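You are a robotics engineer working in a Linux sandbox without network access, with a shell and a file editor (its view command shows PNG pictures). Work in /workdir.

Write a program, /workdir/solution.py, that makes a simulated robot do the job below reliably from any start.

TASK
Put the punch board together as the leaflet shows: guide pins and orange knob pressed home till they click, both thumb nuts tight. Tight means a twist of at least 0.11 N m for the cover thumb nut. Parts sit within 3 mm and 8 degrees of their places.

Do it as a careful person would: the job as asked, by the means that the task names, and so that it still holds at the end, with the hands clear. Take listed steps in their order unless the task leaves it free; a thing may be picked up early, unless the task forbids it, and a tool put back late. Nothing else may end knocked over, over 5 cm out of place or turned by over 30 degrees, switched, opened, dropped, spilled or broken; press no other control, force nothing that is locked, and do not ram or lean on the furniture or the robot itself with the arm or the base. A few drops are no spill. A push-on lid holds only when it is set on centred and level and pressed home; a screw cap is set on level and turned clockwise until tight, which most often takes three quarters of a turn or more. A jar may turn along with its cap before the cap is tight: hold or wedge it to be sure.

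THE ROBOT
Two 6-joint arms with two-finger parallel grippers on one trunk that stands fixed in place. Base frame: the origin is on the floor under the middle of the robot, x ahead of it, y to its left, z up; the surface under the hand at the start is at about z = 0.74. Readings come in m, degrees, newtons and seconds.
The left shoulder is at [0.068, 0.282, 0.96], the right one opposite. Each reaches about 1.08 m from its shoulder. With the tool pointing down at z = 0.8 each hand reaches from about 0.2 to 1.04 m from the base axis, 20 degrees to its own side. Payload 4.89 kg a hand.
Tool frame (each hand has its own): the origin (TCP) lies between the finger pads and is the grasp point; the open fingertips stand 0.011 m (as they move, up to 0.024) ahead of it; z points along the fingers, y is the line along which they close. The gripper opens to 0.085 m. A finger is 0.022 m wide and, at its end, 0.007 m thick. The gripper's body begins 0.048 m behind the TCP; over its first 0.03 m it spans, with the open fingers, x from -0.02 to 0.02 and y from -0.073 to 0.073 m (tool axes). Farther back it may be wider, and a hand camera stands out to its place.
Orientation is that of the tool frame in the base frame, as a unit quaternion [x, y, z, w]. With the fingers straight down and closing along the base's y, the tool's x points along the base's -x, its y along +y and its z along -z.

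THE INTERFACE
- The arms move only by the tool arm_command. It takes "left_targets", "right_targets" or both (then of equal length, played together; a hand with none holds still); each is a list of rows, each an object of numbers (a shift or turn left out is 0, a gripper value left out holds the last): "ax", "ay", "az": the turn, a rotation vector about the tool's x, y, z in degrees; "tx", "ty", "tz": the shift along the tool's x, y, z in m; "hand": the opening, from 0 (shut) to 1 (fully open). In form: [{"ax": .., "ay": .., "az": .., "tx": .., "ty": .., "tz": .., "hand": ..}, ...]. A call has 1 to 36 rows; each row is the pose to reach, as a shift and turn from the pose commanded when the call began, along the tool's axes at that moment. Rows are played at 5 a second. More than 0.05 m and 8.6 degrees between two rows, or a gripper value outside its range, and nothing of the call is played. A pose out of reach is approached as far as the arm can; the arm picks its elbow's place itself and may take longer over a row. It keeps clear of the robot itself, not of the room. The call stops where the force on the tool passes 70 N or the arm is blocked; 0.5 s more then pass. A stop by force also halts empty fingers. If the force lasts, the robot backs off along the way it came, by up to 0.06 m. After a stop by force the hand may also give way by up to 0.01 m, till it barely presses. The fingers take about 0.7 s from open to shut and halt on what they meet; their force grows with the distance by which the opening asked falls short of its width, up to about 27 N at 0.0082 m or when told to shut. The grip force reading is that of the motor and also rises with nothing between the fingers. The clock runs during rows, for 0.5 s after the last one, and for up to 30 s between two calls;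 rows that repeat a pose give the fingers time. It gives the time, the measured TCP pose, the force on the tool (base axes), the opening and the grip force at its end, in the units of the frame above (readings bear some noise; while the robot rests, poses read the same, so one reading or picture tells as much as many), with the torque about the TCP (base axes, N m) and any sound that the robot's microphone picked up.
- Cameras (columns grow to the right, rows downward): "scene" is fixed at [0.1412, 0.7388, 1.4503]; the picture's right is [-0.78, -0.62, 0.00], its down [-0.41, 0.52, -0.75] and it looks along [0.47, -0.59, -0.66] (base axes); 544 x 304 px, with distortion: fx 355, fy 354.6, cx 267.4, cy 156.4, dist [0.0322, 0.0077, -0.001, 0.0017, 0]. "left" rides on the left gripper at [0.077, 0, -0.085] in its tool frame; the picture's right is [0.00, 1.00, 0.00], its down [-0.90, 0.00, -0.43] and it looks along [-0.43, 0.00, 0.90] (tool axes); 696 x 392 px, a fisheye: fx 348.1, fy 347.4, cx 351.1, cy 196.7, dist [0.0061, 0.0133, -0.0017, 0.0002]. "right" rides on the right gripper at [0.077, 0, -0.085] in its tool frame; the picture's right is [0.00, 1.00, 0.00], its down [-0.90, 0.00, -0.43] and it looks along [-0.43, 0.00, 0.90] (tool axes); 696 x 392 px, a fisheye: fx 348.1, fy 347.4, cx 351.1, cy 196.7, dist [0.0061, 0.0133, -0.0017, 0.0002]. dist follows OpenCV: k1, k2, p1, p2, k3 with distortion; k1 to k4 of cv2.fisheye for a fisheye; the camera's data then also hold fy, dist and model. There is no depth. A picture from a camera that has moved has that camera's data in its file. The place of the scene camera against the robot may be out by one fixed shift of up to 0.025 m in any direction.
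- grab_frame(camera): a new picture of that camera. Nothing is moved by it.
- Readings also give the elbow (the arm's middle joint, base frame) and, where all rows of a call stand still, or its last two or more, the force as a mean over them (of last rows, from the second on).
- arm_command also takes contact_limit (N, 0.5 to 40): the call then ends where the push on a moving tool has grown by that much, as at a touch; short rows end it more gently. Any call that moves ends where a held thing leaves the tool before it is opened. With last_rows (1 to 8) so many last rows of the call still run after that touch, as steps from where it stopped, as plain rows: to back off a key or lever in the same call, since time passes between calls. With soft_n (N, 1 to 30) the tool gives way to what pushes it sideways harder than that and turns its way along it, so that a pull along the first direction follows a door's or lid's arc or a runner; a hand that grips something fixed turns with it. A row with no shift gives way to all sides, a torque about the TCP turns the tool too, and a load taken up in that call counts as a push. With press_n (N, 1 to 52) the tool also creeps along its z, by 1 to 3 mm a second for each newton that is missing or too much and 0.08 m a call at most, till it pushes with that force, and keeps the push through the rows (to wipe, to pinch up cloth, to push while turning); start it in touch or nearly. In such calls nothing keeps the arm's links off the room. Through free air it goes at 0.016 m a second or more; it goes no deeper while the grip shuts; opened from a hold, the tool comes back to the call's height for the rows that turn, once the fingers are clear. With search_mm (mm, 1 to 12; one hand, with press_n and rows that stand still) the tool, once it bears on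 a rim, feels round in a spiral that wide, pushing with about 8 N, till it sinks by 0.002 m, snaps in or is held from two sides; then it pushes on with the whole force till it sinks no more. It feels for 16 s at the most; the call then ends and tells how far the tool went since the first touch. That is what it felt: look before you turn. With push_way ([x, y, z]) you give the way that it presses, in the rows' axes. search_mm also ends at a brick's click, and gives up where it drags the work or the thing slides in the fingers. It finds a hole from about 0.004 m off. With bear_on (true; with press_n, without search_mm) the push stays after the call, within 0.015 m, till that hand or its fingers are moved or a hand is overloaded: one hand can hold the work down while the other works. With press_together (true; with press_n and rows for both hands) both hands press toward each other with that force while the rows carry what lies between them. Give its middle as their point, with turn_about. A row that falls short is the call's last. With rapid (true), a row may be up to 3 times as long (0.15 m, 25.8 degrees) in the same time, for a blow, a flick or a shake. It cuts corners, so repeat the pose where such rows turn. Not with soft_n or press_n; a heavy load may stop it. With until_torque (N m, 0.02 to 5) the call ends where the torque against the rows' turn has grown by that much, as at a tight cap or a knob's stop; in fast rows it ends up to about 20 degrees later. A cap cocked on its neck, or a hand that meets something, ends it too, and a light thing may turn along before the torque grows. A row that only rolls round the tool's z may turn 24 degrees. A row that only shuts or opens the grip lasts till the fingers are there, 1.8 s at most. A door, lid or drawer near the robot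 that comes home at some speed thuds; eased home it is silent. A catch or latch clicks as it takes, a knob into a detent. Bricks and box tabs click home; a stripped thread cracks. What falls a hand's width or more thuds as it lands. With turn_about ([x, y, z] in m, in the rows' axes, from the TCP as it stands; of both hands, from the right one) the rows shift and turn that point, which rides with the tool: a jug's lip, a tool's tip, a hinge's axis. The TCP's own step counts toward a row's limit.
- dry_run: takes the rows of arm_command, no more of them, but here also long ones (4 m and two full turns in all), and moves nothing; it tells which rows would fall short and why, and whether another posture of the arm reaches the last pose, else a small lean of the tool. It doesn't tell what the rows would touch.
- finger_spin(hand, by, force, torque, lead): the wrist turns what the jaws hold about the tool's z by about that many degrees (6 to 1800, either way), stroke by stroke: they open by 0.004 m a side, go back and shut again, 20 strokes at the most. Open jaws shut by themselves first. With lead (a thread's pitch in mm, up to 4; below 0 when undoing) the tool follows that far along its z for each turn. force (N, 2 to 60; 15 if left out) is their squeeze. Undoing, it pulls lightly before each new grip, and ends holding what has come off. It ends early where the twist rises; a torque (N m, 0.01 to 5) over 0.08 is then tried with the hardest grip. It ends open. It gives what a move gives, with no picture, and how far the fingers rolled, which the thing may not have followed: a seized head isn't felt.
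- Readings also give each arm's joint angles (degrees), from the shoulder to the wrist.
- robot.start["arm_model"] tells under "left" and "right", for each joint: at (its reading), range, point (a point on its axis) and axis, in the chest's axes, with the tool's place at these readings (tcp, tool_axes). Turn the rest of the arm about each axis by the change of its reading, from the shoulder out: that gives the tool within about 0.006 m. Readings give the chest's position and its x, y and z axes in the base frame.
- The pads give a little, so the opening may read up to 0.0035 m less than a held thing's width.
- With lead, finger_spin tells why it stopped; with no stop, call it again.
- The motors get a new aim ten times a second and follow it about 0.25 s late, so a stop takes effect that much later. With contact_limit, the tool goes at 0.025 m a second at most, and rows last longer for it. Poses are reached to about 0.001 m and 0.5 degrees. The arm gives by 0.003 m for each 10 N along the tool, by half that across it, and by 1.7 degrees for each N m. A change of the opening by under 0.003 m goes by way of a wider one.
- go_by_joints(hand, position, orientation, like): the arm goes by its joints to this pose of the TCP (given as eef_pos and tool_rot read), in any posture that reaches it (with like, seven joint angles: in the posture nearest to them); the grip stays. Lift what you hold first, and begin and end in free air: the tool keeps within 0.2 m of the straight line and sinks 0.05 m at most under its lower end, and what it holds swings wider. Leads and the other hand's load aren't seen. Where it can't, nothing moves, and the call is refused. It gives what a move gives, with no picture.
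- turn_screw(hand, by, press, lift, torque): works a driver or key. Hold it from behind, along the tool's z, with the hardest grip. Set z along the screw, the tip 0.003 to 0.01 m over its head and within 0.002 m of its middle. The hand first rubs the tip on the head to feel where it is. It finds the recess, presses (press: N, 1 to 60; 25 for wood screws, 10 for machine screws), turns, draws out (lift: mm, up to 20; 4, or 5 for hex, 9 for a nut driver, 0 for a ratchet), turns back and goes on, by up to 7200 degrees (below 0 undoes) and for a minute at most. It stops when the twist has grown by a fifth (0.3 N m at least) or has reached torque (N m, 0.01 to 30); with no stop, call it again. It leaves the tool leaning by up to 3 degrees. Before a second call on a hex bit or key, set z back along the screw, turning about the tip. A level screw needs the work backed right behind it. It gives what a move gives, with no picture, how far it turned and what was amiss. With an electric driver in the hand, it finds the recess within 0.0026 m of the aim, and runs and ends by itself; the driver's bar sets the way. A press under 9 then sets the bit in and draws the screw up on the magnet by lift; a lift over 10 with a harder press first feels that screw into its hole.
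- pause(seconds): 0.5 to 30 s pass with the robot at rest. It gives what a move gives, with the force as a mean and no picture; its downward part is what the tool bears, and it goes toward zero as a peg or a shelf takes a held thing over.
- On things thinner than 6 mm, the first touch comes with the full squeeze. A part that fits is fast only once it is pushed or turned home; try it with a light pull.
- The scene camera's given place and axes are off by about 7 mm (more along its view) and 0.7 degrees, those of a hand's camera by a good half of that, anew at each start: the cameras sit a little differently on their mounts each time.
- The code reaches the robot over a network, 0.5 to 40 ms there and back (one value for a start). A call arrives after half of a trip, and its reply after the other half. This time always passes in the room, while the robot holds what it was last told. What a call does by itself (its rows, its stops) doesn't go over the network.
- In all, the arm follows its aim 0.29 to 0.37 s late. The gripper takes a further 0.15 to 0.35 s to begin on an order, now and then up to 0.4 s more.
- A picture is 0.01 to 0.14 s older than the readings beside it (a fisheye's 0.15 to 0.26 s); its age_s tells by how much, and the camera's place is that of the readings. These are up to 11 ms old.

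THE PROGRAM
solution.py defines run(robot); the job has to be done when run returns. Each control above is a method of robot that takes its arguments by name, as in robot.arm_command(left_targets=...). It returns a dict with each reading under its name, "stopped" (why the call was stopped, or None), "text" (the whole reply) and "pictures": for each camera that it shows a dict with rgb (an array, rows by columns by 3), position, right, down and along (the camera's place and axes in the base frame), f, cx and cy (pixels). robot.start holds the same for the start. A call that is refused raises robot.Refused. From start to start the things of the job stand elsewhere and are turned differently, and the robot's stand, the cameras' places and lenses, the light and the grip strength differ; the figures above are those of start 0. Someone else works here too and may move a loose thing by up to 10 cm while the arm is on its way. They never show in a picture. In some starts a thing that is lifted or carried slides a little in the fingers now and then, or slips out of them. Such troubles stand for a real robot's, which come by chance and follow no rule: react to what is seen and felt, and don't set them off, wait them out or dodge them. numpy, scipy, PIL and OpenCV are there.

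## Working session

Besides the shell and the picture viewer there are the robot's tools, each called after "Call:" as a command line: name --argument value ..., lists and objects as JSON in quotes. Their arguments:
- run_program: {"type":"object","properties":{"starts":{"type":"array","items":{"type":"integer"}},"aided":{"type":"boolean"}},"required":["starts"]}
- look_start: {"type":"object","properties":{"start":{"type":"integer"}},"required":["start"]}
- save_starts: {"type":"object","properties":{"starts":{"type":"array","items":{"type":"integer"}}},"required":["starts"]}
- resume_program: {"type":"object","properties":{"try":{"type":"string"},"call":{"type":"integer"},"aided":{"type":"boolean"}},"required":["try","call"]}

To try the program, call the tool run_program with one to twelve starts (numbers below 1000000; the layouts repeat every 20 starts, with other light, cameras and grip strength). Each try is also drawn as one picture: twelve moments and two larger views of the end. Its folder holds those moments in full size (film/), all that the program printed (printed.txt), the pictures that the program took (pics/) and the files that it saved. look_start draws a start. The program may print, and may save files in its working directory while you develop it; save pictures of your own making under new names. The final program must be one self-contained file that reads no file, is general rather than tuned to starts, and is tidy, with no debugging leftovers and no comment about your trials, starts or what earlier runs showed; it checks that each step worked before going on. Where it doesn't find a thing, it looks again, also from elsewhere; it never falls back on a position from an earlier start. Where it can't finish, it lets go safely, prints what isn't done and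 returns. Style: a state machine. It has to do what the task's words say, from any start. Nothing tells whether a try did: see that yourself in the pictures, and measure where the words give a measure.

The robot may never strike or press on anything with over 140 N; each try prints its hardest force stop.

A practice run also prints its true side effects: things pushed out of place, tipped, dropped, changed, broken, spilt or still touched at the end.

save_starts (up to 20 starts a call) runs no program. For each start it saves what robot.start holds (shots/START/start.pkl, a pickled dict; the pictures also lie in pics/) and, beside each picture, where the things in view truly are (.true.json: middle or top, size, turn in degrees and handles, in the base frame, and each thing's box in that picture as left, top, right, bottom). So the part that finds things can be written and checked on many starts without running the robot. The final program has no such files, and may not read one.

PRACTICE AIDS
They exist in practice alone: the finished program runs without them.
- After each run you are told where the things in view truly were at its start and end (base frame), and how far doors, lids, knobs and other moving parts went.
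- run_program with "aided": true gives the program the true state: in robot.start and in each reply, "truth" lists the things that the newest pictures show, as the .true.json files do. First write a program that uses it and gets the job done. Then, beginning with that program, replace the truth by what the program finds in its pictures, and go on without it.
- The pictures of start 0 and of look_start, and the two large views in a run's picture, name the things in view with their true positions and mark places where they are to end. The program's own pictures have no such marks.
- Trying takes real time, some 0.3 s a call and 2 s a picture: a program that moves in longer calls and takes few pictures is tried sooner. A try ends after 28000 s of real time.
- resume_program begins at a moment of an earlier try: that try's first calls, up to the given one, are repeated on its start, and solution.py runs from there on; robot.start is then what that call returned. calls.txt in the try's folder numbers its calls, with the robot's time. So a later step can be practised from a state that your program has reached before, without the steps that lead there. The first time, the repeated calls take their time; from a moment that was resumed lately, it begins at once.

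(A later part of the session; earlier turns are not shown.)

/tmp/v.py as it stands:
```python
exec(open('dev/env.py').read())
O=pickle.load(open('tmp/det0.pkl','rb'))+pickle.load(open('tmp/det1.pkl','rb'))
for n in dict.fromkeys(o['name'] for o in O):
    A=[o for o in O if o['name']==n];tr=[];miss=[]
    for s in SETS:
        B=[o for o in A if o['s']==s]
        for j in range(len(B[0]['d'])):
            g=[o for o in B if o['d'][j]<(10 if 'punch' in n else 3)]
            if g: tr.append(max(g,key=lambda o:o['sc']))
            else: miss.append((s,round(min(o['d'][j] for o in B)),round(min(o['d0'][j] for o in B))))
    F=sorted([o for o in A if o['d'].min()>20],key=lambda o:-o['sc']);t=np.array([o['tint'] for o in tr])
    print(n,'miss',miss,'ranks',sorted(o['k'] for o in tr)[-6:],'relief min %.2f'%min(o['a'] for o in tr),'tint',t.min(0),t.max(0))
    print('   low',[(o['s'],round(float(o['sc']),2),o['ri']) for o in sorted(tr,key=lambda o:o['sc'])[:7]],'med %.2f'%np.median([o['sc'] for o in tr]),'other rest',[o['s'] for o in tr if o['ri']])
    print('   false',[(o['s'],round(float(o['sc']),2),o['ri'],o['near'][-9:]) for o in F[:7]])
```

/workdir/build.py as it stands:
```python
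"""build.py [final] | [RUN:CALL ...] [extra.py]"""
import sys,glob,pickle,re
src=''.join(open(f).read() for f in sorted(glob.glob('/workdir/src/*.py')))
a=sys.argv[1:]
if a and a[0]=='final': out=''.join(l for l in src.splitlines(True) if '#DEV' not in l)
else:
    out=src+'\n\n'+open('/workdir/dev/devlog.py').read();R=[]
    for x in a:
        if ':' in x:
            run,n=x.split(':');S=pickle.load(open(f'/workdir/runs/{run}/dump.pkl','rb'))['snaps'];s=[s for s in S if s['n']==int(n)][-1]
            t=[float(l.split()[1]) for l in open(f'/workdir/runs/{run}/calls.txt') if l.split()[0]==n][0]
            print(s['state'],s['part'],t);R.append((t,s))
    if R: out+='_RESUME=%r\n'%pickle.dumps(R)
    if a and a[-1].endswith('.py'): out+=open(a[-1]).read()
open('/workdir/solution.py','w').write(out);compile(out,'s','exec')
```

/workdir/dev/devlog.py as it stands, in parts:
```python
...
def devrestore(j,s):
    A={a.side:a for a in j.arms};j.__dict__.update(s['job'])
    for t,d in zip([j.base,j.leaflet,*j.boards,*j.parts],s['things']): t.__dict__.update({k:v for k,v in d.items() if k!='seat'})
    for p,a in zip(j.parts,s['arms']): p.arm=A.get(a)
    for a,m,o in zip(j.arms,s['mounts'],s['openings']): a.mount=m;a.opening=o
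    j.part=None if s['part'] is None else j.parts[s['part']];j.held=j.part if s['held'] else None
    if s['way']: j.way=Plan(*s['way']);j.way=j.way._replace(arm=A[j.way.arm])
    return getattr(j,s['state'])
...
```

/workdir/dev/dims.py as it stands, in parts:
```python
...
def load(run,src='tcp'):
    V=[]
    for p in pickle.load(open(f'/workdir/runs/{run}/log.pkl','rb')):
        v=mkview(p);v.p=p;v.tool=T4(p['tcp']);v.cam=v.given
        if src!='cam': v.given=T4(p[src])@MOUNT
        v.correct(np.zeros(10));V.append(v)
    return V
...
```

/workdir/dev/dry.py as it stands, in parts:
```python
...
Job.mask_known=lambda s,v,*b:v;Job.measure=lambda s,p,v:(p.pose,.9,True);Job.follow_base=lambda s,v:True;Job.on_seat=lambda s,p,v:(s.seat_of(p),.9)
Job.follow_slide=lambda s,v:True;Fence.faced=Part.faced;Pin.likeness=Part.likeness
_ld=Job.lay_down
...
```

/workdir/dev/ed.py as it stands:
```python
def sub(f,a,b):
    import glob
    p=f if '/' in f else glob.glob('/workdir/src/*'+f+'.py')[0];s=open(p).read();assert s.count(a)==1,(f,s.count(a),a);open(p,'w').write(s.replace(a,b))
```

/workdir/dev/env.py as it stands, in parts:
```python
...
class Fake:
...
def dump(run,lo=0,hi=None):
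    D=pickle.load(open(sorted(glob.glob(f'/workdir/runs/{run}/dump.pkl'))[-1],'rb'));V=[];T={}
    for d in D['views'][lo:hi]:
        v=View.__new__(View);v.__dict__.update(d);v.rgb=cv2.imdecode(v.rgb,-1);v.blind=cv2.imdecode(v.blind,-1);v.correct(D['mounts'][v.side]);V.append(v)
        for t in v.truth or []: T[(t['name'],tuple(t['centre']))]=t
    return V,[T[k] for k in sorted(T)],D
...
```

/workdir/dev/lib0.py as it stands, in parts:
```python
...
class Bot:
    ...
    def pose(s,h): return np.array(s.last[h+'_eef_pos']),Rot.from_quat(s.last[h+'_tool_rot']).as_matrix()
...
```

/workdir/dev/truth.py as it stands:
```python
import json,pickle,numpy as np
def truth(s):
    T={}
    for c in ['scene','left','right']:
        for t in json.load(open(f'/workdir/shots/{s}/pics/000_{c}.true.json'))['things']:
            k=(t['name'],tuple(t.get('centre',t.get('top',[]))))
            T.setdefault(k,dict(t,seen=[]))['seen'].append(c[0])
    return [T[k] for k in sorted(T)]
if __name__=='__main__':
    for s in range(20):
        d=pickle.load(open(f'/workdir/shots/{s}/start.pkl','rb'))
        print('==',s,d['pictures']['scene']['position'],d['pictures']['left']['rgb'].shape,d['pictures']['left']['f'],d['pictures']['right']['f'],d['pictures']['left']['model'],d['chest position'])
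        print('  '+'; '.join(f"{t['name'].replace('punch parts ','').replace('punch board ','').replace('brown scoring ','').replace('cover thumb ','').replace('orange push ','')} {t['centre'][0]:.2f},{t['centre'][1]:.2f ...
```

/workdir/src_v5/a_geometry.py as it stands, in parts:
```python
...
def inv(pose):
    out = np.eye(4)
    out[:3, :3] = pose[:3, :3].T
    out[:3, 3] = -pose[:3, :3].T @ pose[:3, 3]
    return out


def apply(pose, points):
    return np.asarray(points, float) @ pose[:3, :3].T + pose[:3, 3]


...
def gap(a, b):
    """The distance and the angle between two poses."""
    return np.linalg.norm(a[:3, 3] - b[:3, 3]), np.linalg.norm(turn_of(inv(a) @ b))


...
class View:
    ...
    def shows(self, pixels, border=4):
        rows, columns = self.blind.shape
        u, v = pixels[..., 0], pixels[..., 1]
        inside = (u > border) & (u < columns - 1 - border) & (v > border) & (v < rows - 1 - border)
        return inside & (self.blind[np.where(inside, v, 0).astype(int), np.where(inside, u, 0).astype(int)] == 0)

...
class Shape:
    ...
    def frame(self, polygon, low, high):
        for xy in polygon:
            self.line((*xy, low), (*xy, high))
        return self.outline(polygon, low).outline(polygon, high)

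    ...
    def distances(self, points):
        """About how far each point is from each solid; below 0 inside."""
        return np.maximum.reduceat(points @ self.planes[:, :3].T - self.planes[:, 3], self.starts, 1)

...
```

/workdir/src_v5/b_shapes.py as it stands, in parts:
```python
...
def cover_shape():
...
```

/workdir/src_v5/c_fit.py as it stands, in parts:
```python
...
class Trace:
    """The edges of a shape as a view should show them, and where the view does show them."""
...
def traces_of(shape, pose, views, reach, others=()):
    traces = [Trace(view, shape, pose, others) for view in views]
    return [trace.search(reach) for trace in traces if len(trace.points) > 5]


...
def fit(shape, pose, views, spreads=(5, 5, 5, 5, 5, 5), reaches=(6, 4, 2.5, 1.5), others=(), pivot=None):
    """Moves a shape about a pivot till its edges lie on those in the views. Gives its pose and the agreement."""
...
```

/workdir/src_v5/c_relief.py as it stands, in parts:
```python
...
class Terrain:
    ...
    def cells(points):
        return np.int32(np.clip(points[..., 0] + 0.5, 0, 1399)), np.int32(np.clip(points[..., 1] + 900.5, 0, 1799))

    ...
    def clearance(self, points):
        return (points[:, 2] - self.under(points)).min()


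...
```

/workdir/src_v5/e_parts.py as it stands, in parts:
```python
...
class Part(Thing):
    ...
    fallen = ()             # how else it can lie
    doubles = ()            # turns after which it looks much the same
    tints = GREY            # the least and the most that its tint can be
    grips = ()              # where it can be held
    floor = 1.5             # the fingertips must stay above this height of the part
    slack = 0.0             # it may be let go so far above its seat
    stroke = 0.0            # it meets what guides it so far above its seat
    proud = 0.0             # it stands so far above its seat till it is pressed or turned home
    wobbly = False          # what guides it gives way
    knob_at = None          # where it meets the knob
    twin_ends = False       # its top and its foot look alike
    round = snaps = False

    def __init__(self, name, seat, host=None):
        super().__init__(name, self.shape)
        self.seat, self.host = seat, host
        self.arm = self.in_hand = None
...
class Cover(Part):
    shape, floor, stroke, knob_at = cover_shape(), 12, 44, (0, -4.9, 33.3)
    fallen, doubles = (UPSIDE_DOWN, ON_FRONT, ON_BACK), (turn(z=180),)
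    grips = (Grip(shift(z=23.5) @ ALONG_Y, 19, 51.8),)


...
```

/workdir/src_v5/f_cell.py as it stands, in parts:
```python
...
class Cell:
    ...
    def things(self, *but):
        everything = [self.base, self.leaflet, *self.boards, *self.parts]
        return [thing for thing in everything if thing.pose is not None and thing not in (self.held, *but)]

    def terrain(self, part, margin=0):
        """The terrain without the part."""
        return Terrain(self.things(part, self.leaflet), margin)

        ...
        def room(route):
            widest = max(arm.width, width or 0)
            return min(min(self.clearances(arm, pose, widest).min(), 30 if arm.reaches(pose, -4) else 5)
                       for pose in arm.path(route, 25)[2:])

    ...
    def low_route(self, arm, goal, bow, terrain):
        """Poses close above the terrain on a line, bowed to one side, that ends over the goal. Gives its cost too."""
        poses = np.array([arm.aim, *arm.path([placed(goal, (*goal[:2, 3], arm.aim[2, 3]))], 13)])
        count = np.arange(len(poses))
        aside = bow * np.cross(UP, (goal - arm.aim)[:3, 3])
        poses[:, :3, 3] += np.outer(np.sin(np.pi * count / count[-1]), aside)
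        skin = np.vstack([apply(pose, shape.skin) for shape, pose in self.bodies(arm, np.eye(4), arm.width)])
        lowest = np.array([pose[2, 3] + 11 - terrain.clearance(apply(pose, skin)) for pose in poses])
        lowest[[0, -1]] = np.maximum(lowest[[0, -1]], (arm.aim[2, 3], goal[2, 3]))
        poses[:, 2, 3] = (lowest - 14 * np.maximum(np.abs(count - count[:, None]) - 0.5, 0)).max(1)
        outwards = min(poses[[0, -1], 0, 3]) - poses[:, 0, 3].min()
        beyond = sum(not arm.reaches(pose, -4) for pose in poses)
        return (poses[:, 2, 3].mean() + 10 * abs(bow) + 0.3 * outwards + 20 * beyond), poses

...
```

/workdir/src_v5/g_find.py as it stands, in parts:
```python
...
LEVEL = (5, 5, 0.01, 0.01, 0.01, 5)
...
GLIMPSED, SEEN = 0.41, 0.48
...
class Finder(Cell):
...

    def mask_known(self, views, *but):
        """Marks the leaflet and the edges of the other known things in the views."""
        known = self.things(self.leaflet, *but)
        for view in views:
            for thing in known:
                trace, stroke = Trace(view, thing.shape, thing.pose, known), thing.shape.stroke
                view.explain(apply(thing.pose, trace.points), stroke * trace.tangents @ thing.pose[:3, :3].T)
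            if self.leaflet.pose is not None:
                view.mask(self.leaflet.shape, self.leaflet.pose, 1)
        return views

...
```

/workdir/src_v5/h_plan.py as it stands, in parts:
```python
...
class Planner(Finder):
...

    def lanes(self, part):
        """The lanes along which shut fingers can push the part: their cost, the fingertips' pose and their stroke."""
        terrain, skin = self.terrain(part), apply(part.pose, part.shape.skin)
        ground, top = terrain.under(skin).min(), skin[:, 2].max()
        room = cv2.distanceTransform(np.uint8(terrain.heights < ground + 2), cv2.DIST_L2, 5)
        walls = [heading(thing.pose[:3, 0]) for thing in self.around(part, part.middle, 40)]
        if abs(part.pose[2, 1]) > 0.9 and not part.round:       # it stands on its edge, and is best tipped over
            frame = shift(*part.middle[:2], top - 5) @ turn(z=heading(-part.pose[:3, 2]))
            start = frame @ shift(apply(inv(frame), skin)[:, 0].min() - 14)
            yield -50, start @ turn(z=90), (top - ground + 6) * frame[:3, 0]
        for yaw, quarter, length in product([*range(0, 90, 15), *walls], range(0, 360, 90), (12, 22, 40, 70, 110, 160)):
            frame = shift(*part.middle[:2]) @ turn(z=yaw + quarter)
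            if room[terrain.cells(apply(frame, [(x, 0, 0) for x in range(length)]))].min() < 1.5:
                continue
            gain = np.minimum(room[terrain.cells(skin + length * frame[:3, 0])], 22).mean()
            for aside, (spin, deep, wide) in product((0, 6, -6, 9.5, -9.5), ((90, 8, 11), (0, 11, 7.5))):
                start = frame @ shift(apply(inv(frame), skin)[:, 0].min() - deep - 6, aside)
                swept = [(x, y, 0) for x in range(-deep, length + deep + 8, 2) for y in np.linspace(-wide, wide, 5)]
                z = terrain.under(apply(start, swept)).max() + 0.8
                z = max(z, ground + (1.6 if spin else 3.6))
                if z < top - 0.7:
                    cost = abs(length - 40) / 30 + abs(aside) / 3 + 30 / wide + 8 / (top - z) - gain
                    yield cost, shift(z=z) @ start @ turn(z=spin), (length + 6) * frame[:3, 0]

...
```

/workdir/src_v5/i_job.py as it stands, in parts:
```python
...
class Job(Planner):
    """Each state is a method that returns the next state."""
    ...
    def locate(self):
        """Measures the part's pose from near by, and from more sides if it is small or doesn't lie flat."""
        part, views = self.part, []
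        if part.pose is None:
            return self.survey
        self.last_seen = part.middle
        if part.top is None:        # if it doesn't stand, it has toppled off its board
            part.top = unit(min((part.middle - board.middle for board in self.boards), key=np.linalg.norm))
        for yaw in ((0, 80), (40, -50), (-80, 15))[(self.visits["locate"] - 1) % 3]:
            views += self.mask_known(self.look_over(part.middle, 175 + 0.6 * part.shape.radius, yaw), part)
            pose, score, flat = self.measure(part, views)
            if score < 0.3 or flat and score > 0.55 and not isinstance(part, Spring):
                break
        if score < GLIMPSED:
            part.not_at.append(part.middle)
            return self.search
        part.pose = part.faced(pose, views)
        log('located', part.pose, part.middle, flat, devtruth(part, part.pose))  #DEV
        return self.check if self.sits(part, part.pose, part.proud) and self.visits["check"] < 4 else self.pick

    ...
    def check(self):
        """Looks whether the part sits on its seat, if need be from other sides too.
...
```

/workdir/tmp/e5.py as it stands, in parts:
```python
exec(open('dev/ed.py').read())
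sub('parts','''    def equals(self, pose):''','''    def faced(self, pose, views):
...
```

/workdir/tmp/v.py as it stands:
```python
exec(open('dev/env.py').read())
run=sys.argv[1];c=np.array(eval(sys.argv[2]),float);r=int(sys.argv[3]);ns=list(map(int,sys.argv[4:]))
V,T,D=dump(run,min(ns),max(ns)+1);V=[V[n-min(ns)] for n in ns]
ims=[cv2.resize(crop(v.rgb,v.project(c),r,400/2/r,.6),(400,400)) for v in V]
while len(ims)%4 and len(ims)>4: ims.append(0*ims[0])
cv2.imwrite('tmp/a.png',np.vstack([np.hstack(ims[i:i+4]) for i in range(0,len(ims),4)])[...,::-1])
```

```bash
cd /workdir && python3 - <<'E'
import pickle
D=pickle.load(open('runs/018_start117/dump.pkl','rb'));last={}
for v in D['views'][148:160]:
    print(v['n'],v['t'],v['state'],v['tool'][:3,3].round(),[(t['name'][:9],t['centre'],t['tilt']) for t in v['truth'] or [] if 'second' in t['name'] or 'stylus' in t['name'] or 'head' in t['name']])
E
awk -F'[[ ]' '$2>=456 && $2<=486' runs/018_start117/log.txt | grep -v "  rec" | cut -c1-220; grep -E "^#(47[0-9]|60[4-8]|61[3-7]) " runs/018_start117/replies.txt | cut -c1-420
```

```text
148 878.4 carry [908.  71. 842.] [('head cove', [0.973, -0.252, 0.761], 6), ('brown sco', [0.933, -0.431, 0.8], 0), ('second pu', [0.85, -0.334, 0.754], 0)]
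149 899.1 check [862.   3. 861.] [('head cove', [0.973, -0.252, 0.761], 6), ('brown sco', [0.933, -0.431, 0.8], 0), ('second pu', [0.85, -0.334, 0.754], 0)]
150 902.0 check [895.  75. 862.] [('head cove', [0.973, -0.252, 0.761], 6), ('brown sco', [0.933, -0.431, 0.8], 0), ('second pu', [0.85, -0.334, 0.754], 0)]
151 911.5 locate [ 970. -297.  873.] [('head cove', [0.973, -0.252, 0.761], 6), ('brown sco', [0.933, -0.431, 0.8], 0), ('second pu', [0.85, -0.334, 0.754], 0)]
152 914.4 locate [ 954. -209.  873.] [('head cove', [0.973, -0.252, 0.761], 6), ('brown sco', [0.933, -0.431, 0.8], 0), ('second pu', [0.85, -0.334, 0.754], 0)]
153 919.8 locate [ 953. -251.  880.] [('head cove', [0.973, -0.252, 0.761], 6), ('brown sco', [0.933, -0.431, 0.8], 0), ('second pu', [0.85, -0.334, 0.754], 0)]
154 921.7 locate [ 927. -240.  874.] [('head cove', [0.973, -0.252, 0.761], 6), ('brown sco', [0.933, -0.431, 0.8], 0), ('second pu', [0.85, -0.334, 0.754], 0)]
155 937.9 pick [ 975. -246.  814.] [('head cove', [0.973, -0.252, 0.761], 6), ('brown sco', [0.933, -0.431, 0.8], 0), ('second pu', [0.85, -0.334, 0.754], 0)]
156 943.3 grasp [ 973. -250.  776.] [('head cove', [0.973, -0.252, 0.761], 7), ('brown sco', [0.933, -0.431, 0.8], 0), ('second pu', [0.85, -0.334, 0.754], 0)]
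157 950.7 lay_down [ 805. -378.  795.] [('head cove', [0.809, -0.378, 0.763], 0), ('brown sco', [0.853, -0.472, 0.8], 0), ('second pu', [0.774, -0.373, 0.754], 0)]
158 966.7 locate [ 835. -404.  879.] [('head cove', [0.808, -0.379, 0.763], 0), ('brown sco', [0.853, -0.472, 0.8], 0), ('second pu', [0.774, -0.373, 0.754], 0)]
159 969.4 locate [ 786. -336.  876.] [('head cove', [0.808, -0.379, 0.763], 0), ('brown sco', [0.853, -0.472, 0.8], 0), ('second pu', [0.774, -0.373, 0.754], 0)]
[456 t902 v151] base (882.9 -24.4 739.9 | 40.2 0.0 0.0) 0.82
[456 t902 v151]    seat centimetre fence (78.7 55.5 10.0 | -0.1 0.0 -0.3) 0.90 [0.6  0.05 0.31] False TRUE [907.  69. 755.] tilt 0 z [0.75, 0.76]
[456 t902 v151] STATE next_part centimetre fence
[456 t902 v151] STATE locate head cover
[461 t914 v153]    flat (973.3 -251.8 740.0 | 145.8 0.0 0.0) 0.35 False
[465 t922 v155]    flat (973.3 -251.7 740.0 | 145.6 -0.0 -0.0) 0.32 False
[465 t922 v155] located (971.1 -252.8 744.3 | 145.2 -3.4 5.5) [ 972.82 -252.06  760.85] False TRUE [ 973. -252.  761.] tilt 6 z [0.738, 0.784]
[465 t922 v155] STATE pick head cover
[465 t922 v155] plan False 1.18 right hold (2.1 -0.0 31.4 | -0.0 15.0 180.0) pick (972.6 -250.2 775.6 | 146.6 11.6 -174.4) put (805.3 -379.2 777.4 | 180.0 15.0 180.0) 65.80 0
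[468 t938 v156] hover (971.1 -252.4 744.4 | 145.3 -3.6 5.1) 0.83 0.42
[469 t942 v156] down (-0.2 -0.2 -0.5 | 0.1 -0.2 -0.0) [0.2 0.  0.5]
[469 t942 v156] STATE grasp head cover
[470 t943 v156] gripped 52.00 [0.1  0.16 0.13]
[472 t945 v157] STATE lay_down head cover
[472 t945 v157]    route 18 [790. 792. 793. 792. 791. 790.] 10.22
[475 t951 v158] slide True [ 2.64 -0.07 16.28] [ 0.11 -0.01 -0.29] 0.74 w 52.00 expect [ 806.9  -378.14  779.59] TRUE [ 809. -378.  763.] tilt 0 z [0.746, 0.78]
[477 t959 v158] laid [0.27 0.78 0.41] [-0.4 -0.2  1. ]
[480 t964 v158] STATE locate head cover
[484 t969 v160]    flat (808.2 -378.5 746.0 | -179.9 0.0 -0.0) 0.74 True
[484 t969 v160] located (808.2 -378.5 746.0 | -179.9 0.0 -0.0) [ 808.17 -378.47  762.67] True TRUE [ 808. -379.  763.] tilt 0 z [0.746, 0.78]
[484 t969 v160] STATE pick head cover
[484 t969 v160] plan True 1.00 right hold (-0.6 0.0 33.4 | -0.0 -4.0 180.0) pick (808.7 -378.5 779.4 | -179.9 -4.0 180.0) put (853.5 9.6 793.3 | 40.2 -4.0 -180.0) 65.80 0
#470 t: 943.3 | right_eef_pos: [0.9726, -0.2503, 0.7762] | right_tool_rot: [0.291, 0.95, -0.076, 0.084] | right_force: [0.0, -0.8, 0.0] | right_mean force: [0.1, 0.16, 0.13] | right_moment: [0.0, 0.02, -0.04] | right_width: 0.052 | right_grip_force: 27.4
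#472 t: 945.1 | right_eef_pos: [0.9738, -0.25, 0.7885] | right_tool_rot: [0.291, 0.95, -0.076, 0.084] | right_force: [-0.4, -0.3, -1.1] | right_moment: [0.0, 0.0, 0.02] | right_width: 0.052 | right_grip_force: 27.7
#473 t: 946.2 | right_eef_pos: [0.9729, -0.2494, 0.7904] | right_tool_rot: [0.29, 0.95, -0.076, 0.084] | right_force: [0.6, -0.2, 0.0] | right_moment: [0.0, 0.0, -0.02] | right_width: 0.052 | right_grip_force: 27.2
#474 t: 950.7 | right_eef_pos: [0.8049, -0.3782, 0.7949] | right_tool_rot: [0.001, 0.991, 0.002, 0.131] | right_force: [-0.7, 0.3, -0.2] | right_mean force: [-0.13, -0.09, 0.11] | right_moment: [0.0, -0.05, 0.01] | right_width: 0.052 | right_grip_force: 27.8
#476 t: 956.5 | right_eef_pos: [0.8043, -0.3788, 0.8012] | right_tool_rot: [0.001, 0.991, 0.002, 0.13] | right_force: [-0.3, -0.4, -0.2] | right_moment: [0.0, 0.03, 0.01] | right_width: 0.052 | right_grip_force: 27.6
#477 t: 958.8 | right_eef_pos: [0.804, -0.3784, 0.7948] | right_tool_rot: [0.001, 0.991, 0.002, 0.131] | right_force: [-0.4, -0.2, 1.0] | right_moment: [0.01, -0.04, 0.0] | right_width: 0.052 | right_grip_force: 27.8 | stopped in row 9 (right hand): the force on the tool changed by as much as was asked; the commanded pose now lies on the row's line, as far along as the tool got
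#478 t: 960.4 | right_eef_pos: [0.804, -0.3785, 0.7949] | right_tool_rot: [0.001, 0.991, 0.002, 0.131] | right_force: [0.1, -0.5, 0.6] | right_mean force: [-0.06, 0.03, -0.14] | right_moment: [0.03, 0.03, 0.0] | right_width: 0.0606 | right_grip_force: 0.0
#479 t: 961.9 | right_eef_pos: [0.8049, -0.3793, 0.8109] | right_tool_rot: [0.001, 0.991, 0.002, 0.131] | right_force: [0.9, 0.3, -0.2] | right_moment: [0.0, 0.02, 0.0] | right_width: 0.0606 | right_grip_force: 0.1
#604 t: 1347.2 | right_eef_pos: [0.8786, -0.4406, 0.7943] | right_tool_rot: [-0.032, 0.999, -0.006, -0.001] | right_force: [-0.2, 0.4, 2.3] | right_mean force: [-0.73, 4.19, 37.19] | right_moment: [-0.06, -0.06, 0.01] | right_width: 0.0388 | right_grip_force: 0.4
#606 t: 1348.4 | right_eef_pos: [0.8787, -0.4409, 0.7906] | right_tool_rot: [-0.032, 0.999, 0.001, 0.0] | right_force: [1.1, 1.8, 2.4] | right_moment: [0.01, 0.03, -0.06] | right_width: 0.0357 | right_grip_force: 0.1 | stopped in row 3 (right hand): the force on the tool changed by as much as was asked; the commanded pose now lies on the row's line, as far along as the tool got
#607 t: 1349.8 | right_eef_pos: [0.8787, -0.4415, 0.8067] | right_tool_rot: [-0.032, 0.999, 0.001, 0.0] | right_force: [0.5, 0.5, 0.5] | right_moment: [-0.02, -0.01, -0.01] | right_width: 0.0357 | right_grip_force: 0.0
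#608 t: 1351.7 | right_eef_pos: [0.8792, -0.4402, 0.8708] | right_tool_rot: [-0.032, 0.999, 0.001, 0.0] | right_force: [-0.1, -0.8, -0.4] | right_moment: [0.0, -0.03, -0.01] | right_width: 0.0357 | right_grip_force: 0.1
#613 t: 1366.4 | right_eef_pos: [0.878, -0.4411, 0.838] | right_tool_rot: [0.169, 0.985, -0.006, 0.037] | right_force: [0.4, -0.3, -0.1] | right_mean force: [0.45, -0.08, -0.12] | right_moment: [-0.02, 0.01, 0.02] | right_width: 0.0362 | right_grip_force: 0.1
#614 t: 1368.8 | right_eef_pos: [0.88, -0.4432, 0.8261] | right_tool_rot: [0.172, 0.983, -0.047, 0.034] | right_force: [-3.5, -1.5, 57.6] | right_mean force: [-3.62, -2.08, 58.0] | right_moment: [-2.19, 1.44, -0.06] | right_width: 0.0412 | right_grip_force: 13.1
#616 t: 1370.0 | right_eef_pos: [0.882, -0.4441, 0.8277] | right_tool_rot: [0.17, 0.984, -0.051, 0.035] | right_force: [0.1, -0.4, 7.4] | right_moment: [-0.27, 0.21, -0.03] | right_width: 0.0371 | right_grip_force: 1.7 | stopped in row 3 (right hand): the force on the tool changed by as much as was asked; the commanded pose now lies on the row's line, as far along as the tool got
#617 t: 1371.4 | right_eef_pos: [0.8819, -0.4443, 0.8397] | right_tool_rot: [0.17, 0.984, -0.047, 0.035] | right_force: [0.2, -0.1, -0.5] | right_moment: [-0.01, 0.03, 0.05] | right_width: 0.0363 | right_grip_force: 0.0
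```

```bash
cd /workdir && for r in runs/01[5678]_*; do awk '/STATE/{p=$6" "$7" "$8} /slide True/{gsub(/[][]/," ");print p": "$6,$7,$8}' $r/log.txt; done | python3 -c "
import sys,collections,numpy as np
D=collections.defaultdict(list)
for l in sys.stdin:
    k,v=l.split(':');D[k.split()[-1]].append(round(np.linalg.norm([float(x) for x in v.split()])))
for k in D: print(k,sorted(D[k]))"
cat > tmp/bm.py <<'E'
exec(open('dev/env.py').read());cv2.setNumThreads(1)
for n in range(110+int(sys.argv[1]),120,2):
    run='018_start%d'%n;V,T,D=dump(run);S=D['snaps'];o=[]
    for a,b in zip(S,S[1:]):
        if a['state']=='search' and b['v']>a['v']:
            j=Job(Fake(n));devrestore(j,a);vs=V[a['v']:b['v']]
            for B in j.boards:
                tr=traces_of(B.shape,B.pose,vs,2);sh=sum(t.share for t in tr)
                if sh>.5:
                    p,s=fit(B.shape,B.pose,vs,LEVEL,others=j.things(j.leaflet,j.part));o.append('%.1f/%.2f/%.0f'%(sh,s,gap(p,B.pose)[0]))
    print(n,*o,flush=True)
E
(python3 tmp/bm.py 0 > tmp/o0 2>&1 & python3 tmp/bm.py 1 > tmp/o1 2>&1; wait); sort tmp/o0 tmp/o1
```

```text
knob [2, 3, 3, 4, 4]
stylus [2, 2, 3, 3, 3, 3, 3, 3, 4, 4, 4, 4, 4, 4, 5, 5, 8, 11]
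fence [1, 1, 1, 1, 1, 2, 3, 3, 9]
cover [7, 16]
block [3, 4]
spring [2, 2, 2, 2, 3, 4, 4, 4, 6, 6, 6, 6, 6]
nut [3]
punch [1, 2, 2]
pin [2, 2, 2, 2, 3, 4, 4, 5, 5, 6]
110 1.8/0.81/2 2.4/0.79/0 1.8/0.82/2 2.4/0.72/0 1.3/0.80/1 2.7/0.67/1 0.7/0.71/1 1.0/0.76/1 2.1/0.70/1 2.4/0.86/2 3.0/0.77/0 4.0/0.78/1 1.0/0.69/1 1.5/0.88/3 3.6/0.71/0 0.8/0.85/3 3.9/0.81/0 1.0/0.81/2 2.9/0.74/0
111 3.5/0.86/0 1.4/0.76/2 0.8/0.72/0 3.0/0.68/1 1.0/0.87/1 1.7/0.73/1 1.7/0.84/1 2.5/0.66/1 2.1/0.82/1 1.2/0.69/1 0.6/0.77/1 1.1/0.63/1 2.7/0.68/1 2.2/0.83/1 1.8/0.80/0 1.8/0.83/1 3.1/0.73/1 2.1/0.71/1
112 1.1/0.78/0 0.8/0.84/1 2.6/0.78/0 1.0/0.74/0 1.7/0.75/1 0.7/0.84/1 1.3/0.77/0
113 2.7/0.80/0 1.3/0.79/1 1.2/0.78/1 0.5/0.81/1 0.5/0.85/1 2.5/0.72/0 0.6/0.86/0 1.7/0.79/1 1.6/0.71/0 1.7/0.80/1
114 3.2/0.82/1 1.5/0.69/0 3.0/0.78/0 1.7/0.65/0 2.3/0.82/1 1.1/0.71/1 3.1/0.82/1 1.3/0.71/1 1.3/0.79/1 1.9/0.70/1 1.9/0.84/1 4.2/0.74/0 1.3/0.86/1 3.4/0.77/0 1.8/0.80/1 1.7/0.67/1
115 1.4/0.77/0 1.0/0.74/1 3.4/0.68/0 0.5/0.63/1 3.8/0.71/0 0.8/0.78/0 1.1/0.84/0 0.7/0.76/1 1.8/0.69/1 2.6/0.70/1 1.8/0.84/1 4.0/0.77/0
116 0.7/0.58/1 2.7/0.69/0 2.3/0.81/0 1.3/0.70/0 3.9/0.72/1 2.3/0.67/0 1.4/0.70/1 1.2/0.79/0 2.4/0.81/1 0.6/0.84/0 0.8/0.80/1 2.4/0.79/0 1.0/0.83/0 1.9/0.74/0 2.2/0.79/1 1.0/0.75/1 1.7/0.81/0
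117 5.0/0.76/1 2.0/0.75/1 2.1/0.80/1 2.9/0.72/1 3.2/0.80/1 2.4/0.73/1 3.4/0.79/1 1.6/0.72/1 2.9/0.84/1 1.3/0.76/2 4.0/0.03/1 3.2/0.78/1 1.6/0.05/2 3.1/0.04/0 0.6/0.82/2 3.6/0.05/1 2.1/0.78/2 1.7/0.06/0 3.3/0.03/1 1.4/0.83/0
118 0.8/0.67/0 2.8/0.65/1 4.8/0.77/0 0.8/0.67/2 1.2/0.66/0 2.3/0.62/1 3.4/0.71/0 1.9/0.62/1 1.6/0.71/0 2.6/0.68/1
119 2.5/0.74/0 1.8/0.69/0 2.6/0.77/0 1.6/0.72/1 1.8/0.70/0 2.4/0.71/0 1.9/0.65/1 1.5/0.76/0 0.9/0.77/1 1.8/0.63/0 1.5/0.77/0
```

```bash
cd /workdir && grep "leaflet" runs/018_start116/log.txt | tail -1; awk '/STATE/{p=($0~/stylus/)} p' runs/018_start116/log.txt | grep -E "located|shove |plan" | cut -c1-220 | tail -6; python3 tmp/v.py 018_start116 916,-234,746 190 225 226 230 231
```

```text
[71 t126 v34] leaflet (929.1 -30.1 745.0 | -91.6 0.0 60.0) 0.66
[756 t1884 v248] STATE shove stylus
[756 t1884 v248] shove right (898.8 -290.3 765.7 | 165.0 0.0 180.0) (910.7 -245.9 765.7 | 165.0 0.0 180.0)
[778 t1939 v256] located (929.1 -245.0 746.0 | -157.5 -0.0 90.0) [ 909.08 -196.52  746.  ] True TRUE [ 909. -196.  746.] tilt 90 z [0.738, 0.754]
[778 t1939 v256] plan False 6.63 right hold (22.2 -0.0 68.2 | -0.0 60.0 180.0) pick (903.1 -182.0 768.2 | -67.5 -30.0 180.0) put (613.8 215.1 774.2 | -30.0 -30.0 -180.0) 16 0
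[797 t1995 v260] located (672.0 177.9 752.0 | -121.0 -0.0 90.0) [627.01 204.95 752.  ] True TRUE [626. 205. 752.] tilt 90 z [0.746, 0.758]
[797 t1995 v260] plan True 5.93 right hold (-20.6 0.0 56.9 | -0.0 -45.0 180.0) pick (623.2 207.2 772.6 | 149.0 45.0 180.0) put (747.0 -177.7 806.9 | 147.0 -45.0 180.0) 26 0
```

View /workdir/tmp/a.png

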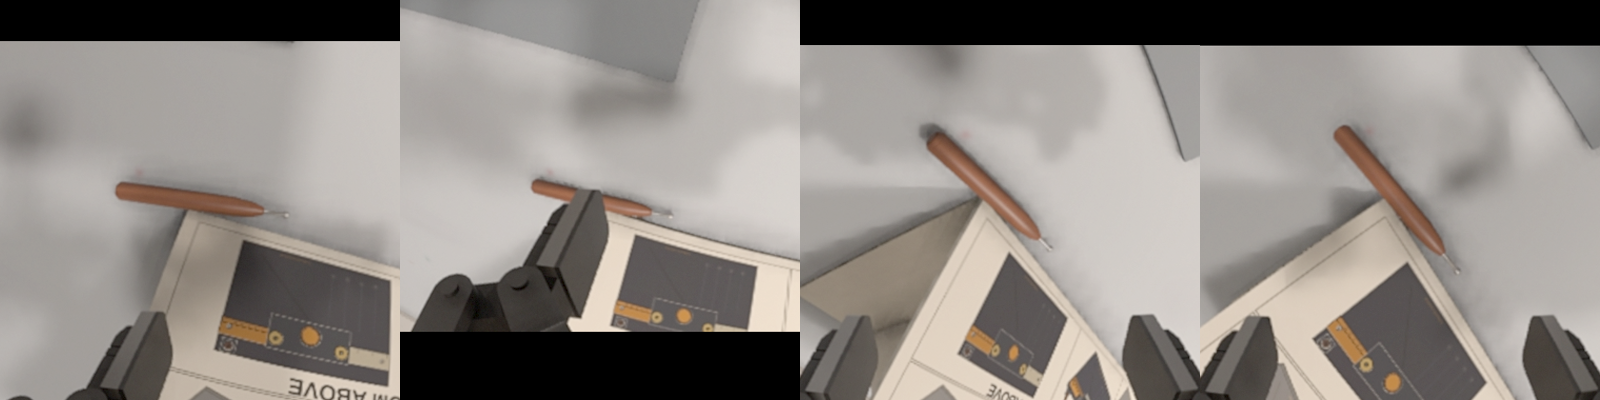

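```bash
cd /workdir && python3 - <<'E'
exec(open('dev/ed.py').read())
sub('plan','''            gain = np.minimum(room[terrain.cells(skin + length * frame[:3, 0])], 22).mean()
''','''            pushed = skin + length * frame[:3, 0]
            gain = np.minimum(room[terrain.cells(pushed)], self.off_leaflet(pushed) / 2).clip(0, 22).mean()
''')
sub('plan','''    def lanes(self, part):''','''    def off_leaflet(self, points):
        leaflet = self.leaflet
        return np.inf if leaflet.pose is None else leaflet.shape.distances(apply(inv(leaflet.pose), points)).min(1)

    def lanes(self, part):''')
sub('find','''    def mask_known(self''','''    def has_moved(self, board, views):
        """Whether the views should show the board where it was, and don't."""
        shown = board.pose is not None and sum(Trace(view, board.shape, board.pose).share for view in views) > 0.5
        return shown and fit(board.shape, board.pose, views, LEVEL, others=self.things(self.leaflet))[1] < 0.12

    def mask_known(self''')
sub('job','''        if score < GLIMPSED:
            part.not_at''','''        if self.visits["survey"] < 2 and any(self.has_moved(board, views) for board in self.boards):
            return self.survey
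        if score < GLIMPSED:
            part.not_at''')
sub('parts','''    wobbly = False ''','''    headroom = 11.0         # it is carried so far above all else, to clear it even if it slides in the fingers
    wobbly = False ''')
sub('parts','''    shape, floor, stroke, knob_at = cover_shape(), 12, 44, (0, -4.9, 33.3)''','''    shape, floor, stroke, headroom, knob_at = cover_shape(), 12, 44, 25, (0, -4.9, 33.3)''')
sub('cell','''        lowest = np.array([pose[2, 3] + 11 - terrain.clearance(apply(pose, skin)) for pose in poses])''','''        lowest = self.held.headroom + np.array([pose[2, 3] - terrain.clearance(apply(pose, skin)) for pose in poses])''')
E
cat > tmp/bm.py <<'E'
exec(open('dev/env.py').read());cv2.setNumThreads(1)
for n in range(110+int(sys.argv[1]),120,2):
    run='018_start%d'%n;V,T,D=dump(run);S=D['snaps'];o=[]
    for a,b in zip(S,S[1:]):
        if a['state']=='locate' and b['v']>a['v']:
            j=Job(Fake(n));devrestore(j,a);vs=j.mask_known(V[a['v']:b['v']],j.part)
            for B in j.boards:
                if sum(Trace(v,B.shape,B.pose).share for v in vs)>.5: o.append(round(float(fit(B.shape,B.pose,vs,LEVEL,others=j.things(j.leaflet))[1]),2))
    print(n,len(o),sorted(o)[:9],flush=True)
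E
(python3 tmp/bm.py 0 > tmp/o0 2>&1 & python3 tmp/bm.py 1 > tmp/o1 2>&1; wait); sort tmp/o0 tmp/o1
```

```text
110 34 [0.23, 0.24, 0.26, 0.26, 0.26, 0.26, 0.27, 0.27, 0.27]
111 29 [0.24, 0.24, 0.24, 0.24, 0.25, 0.25, 0.26, 0.27, 0.27]
112 22 [0.24, 0.25, 0.25, 0.26, 0.26, 0.26, 0.27, 0.27, 0.27]
113 27 [0.26, 0.26, 0.26, 0.27, 0.27, 0.28, 0.28, 0.28, 0.28]
114 33 [0.22, 0.25, 0.25, 0.25, 0.25, 0.25, 0.26, 0.26, 0.27]
115 30 [0.25, 0.26, 0.26, 0.26, 0.26, 0.26, 0.27, 0.27, 0.27]
116 30 [0.23, 0.24, 0.24, 0.25, 0.25, 0.26, 0.26, 0.26, 0.26]
117 48 [0.03, 0.04, 0.04, 0.05, 0.05, 0.05, 0.05, 0.05, 0.06]
118 33 [0.24, 0.24, 0.25, 0.25, 0.25, 0.26, 0.26, 0.26, 0.26]
119 26 [0.23, 0.23, 0.24, 0.25, 0.25, 0.25, 0.25, 0.25, 0.25]
```

```bash
cd /workdir && python3 dev/dry.py 0 3 17 2>&1 | tail -2 && python3 build.py final && grep -nE "dev|log\(|pickle|open\(|truth" solution.py | grep -v "np.log"; awk 'length>120' solution.py | wc -l; python3 -m pyflakes solution.py 2>&1 | head; head -20 solution.py; tail -25 solution.py; wc solution.py
```

```text
                                                           ~^^^
KeyError: 3
0
python3.13: No module named pyflakes
import re
from collections import Counter, namedtuple
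from functools import cache, cached_property
from itertools import islice, product

import cv2
import numpy as np
from scipy import ndimage
from scipy.spatial import cKDTree
from scipy.spatial.transform import Rotation

# ---------------------------------------------------------------- geometry
# Lengths are in mm, angles in degrees, poses are 4 x 4 matrices.

UP = np.array([0.0, 0.0, 1.0])


def shift(x=0.0, y=0.0, z=0.0):
    pose = np.eye(4)
    pose[:3, 3] = x, y, z
        if self.held:
            self.let_go()
        return self.finish if len(self.troubles) < 3 else None

    def finish(self):
        """Takes the hands clear."""
        for arm in self.arms:
            self.travel(arm, arm.home, 85)


def run(robot):
    cv2.setNumThreads(1)
    job = Job(robot)
    state = job.survey
    while state:
        try:
            state = job.enter(state)
        except Dropped:
            print(f"The {job.part.name} slipped out of the hand.")
            state = job.recover
        except Exception as trouble:        # stuck, refused or unforeseen: the hands must still let go safely
            job.troubles.append(f"{job.part.name}: {trouble}")
            state = job.give_up
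    missing = [part.name for part in job.parts if not part.done]
    print(f"Not done: {', '.join(missing)} ({job.troubles[0]})." if missing else "The punch board is put together.")
 1941 11792 96467 solution.py
```

```bash
cd /workdir && python3 - <<'E'
exec(open('dev/ed.py').read())
sub('geometry','import re\n','''"""Puts the punch board together as its leaflet shows.

The hand cameras survey the table, and each thing is found by fitting its shape to the pictures. A state machine
(Job) then takes the parts in the leaflet's order: locate, pick, grasp, carry, insert by touch, press till it clicks
or spin till it is tight, and check. A part that has been moved or has slipped is looked for and taken anew.
"""

import re
''')
E
python3 dev/dry.py 0 23 17 2>&1 | tail -2 && python3 build.py final
```

```text
                                                                ^^^^^^^^
AttributeError: 'V' object has no attribute 'eye'
```

```bash
cd /workdir && sed -i 's/Fence.faced=Part.faced/Fence.faced=Part.faced;Job.has_moved=lambda *a:False/' dev/dry.py && python3 dev/dry.py 0 23 17 2>&1 | tail -2
```

```text
23 cpu 32 t 663 pin:l1/0(1) pin:l1/0(1) pun:r22/15(2) fen:l1/0(1) cov:r11/15(1) nut:r16/15(2)> nut:l1/0(1) kno:r10/9(2) sty:r4/4(0) (np.float64(-17.1), 'lay_down', 'left thumb nut') h [17. 21. 36. 87.]
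17 cpu 39 t 709 blo:l9/0(1) pun:r28/9(2) fen:l22/22(3) fen:l4/4(2) cov:r13/15(1)> cov:r4/4(1) nut:r2/0(1) nut:r7/4(1)> kno:r4/4(1) sty:r30/30(3) (np.float64(-16.8), 'lay_down', 'right thumb nut') h [17. 21. 31. 87.]
```

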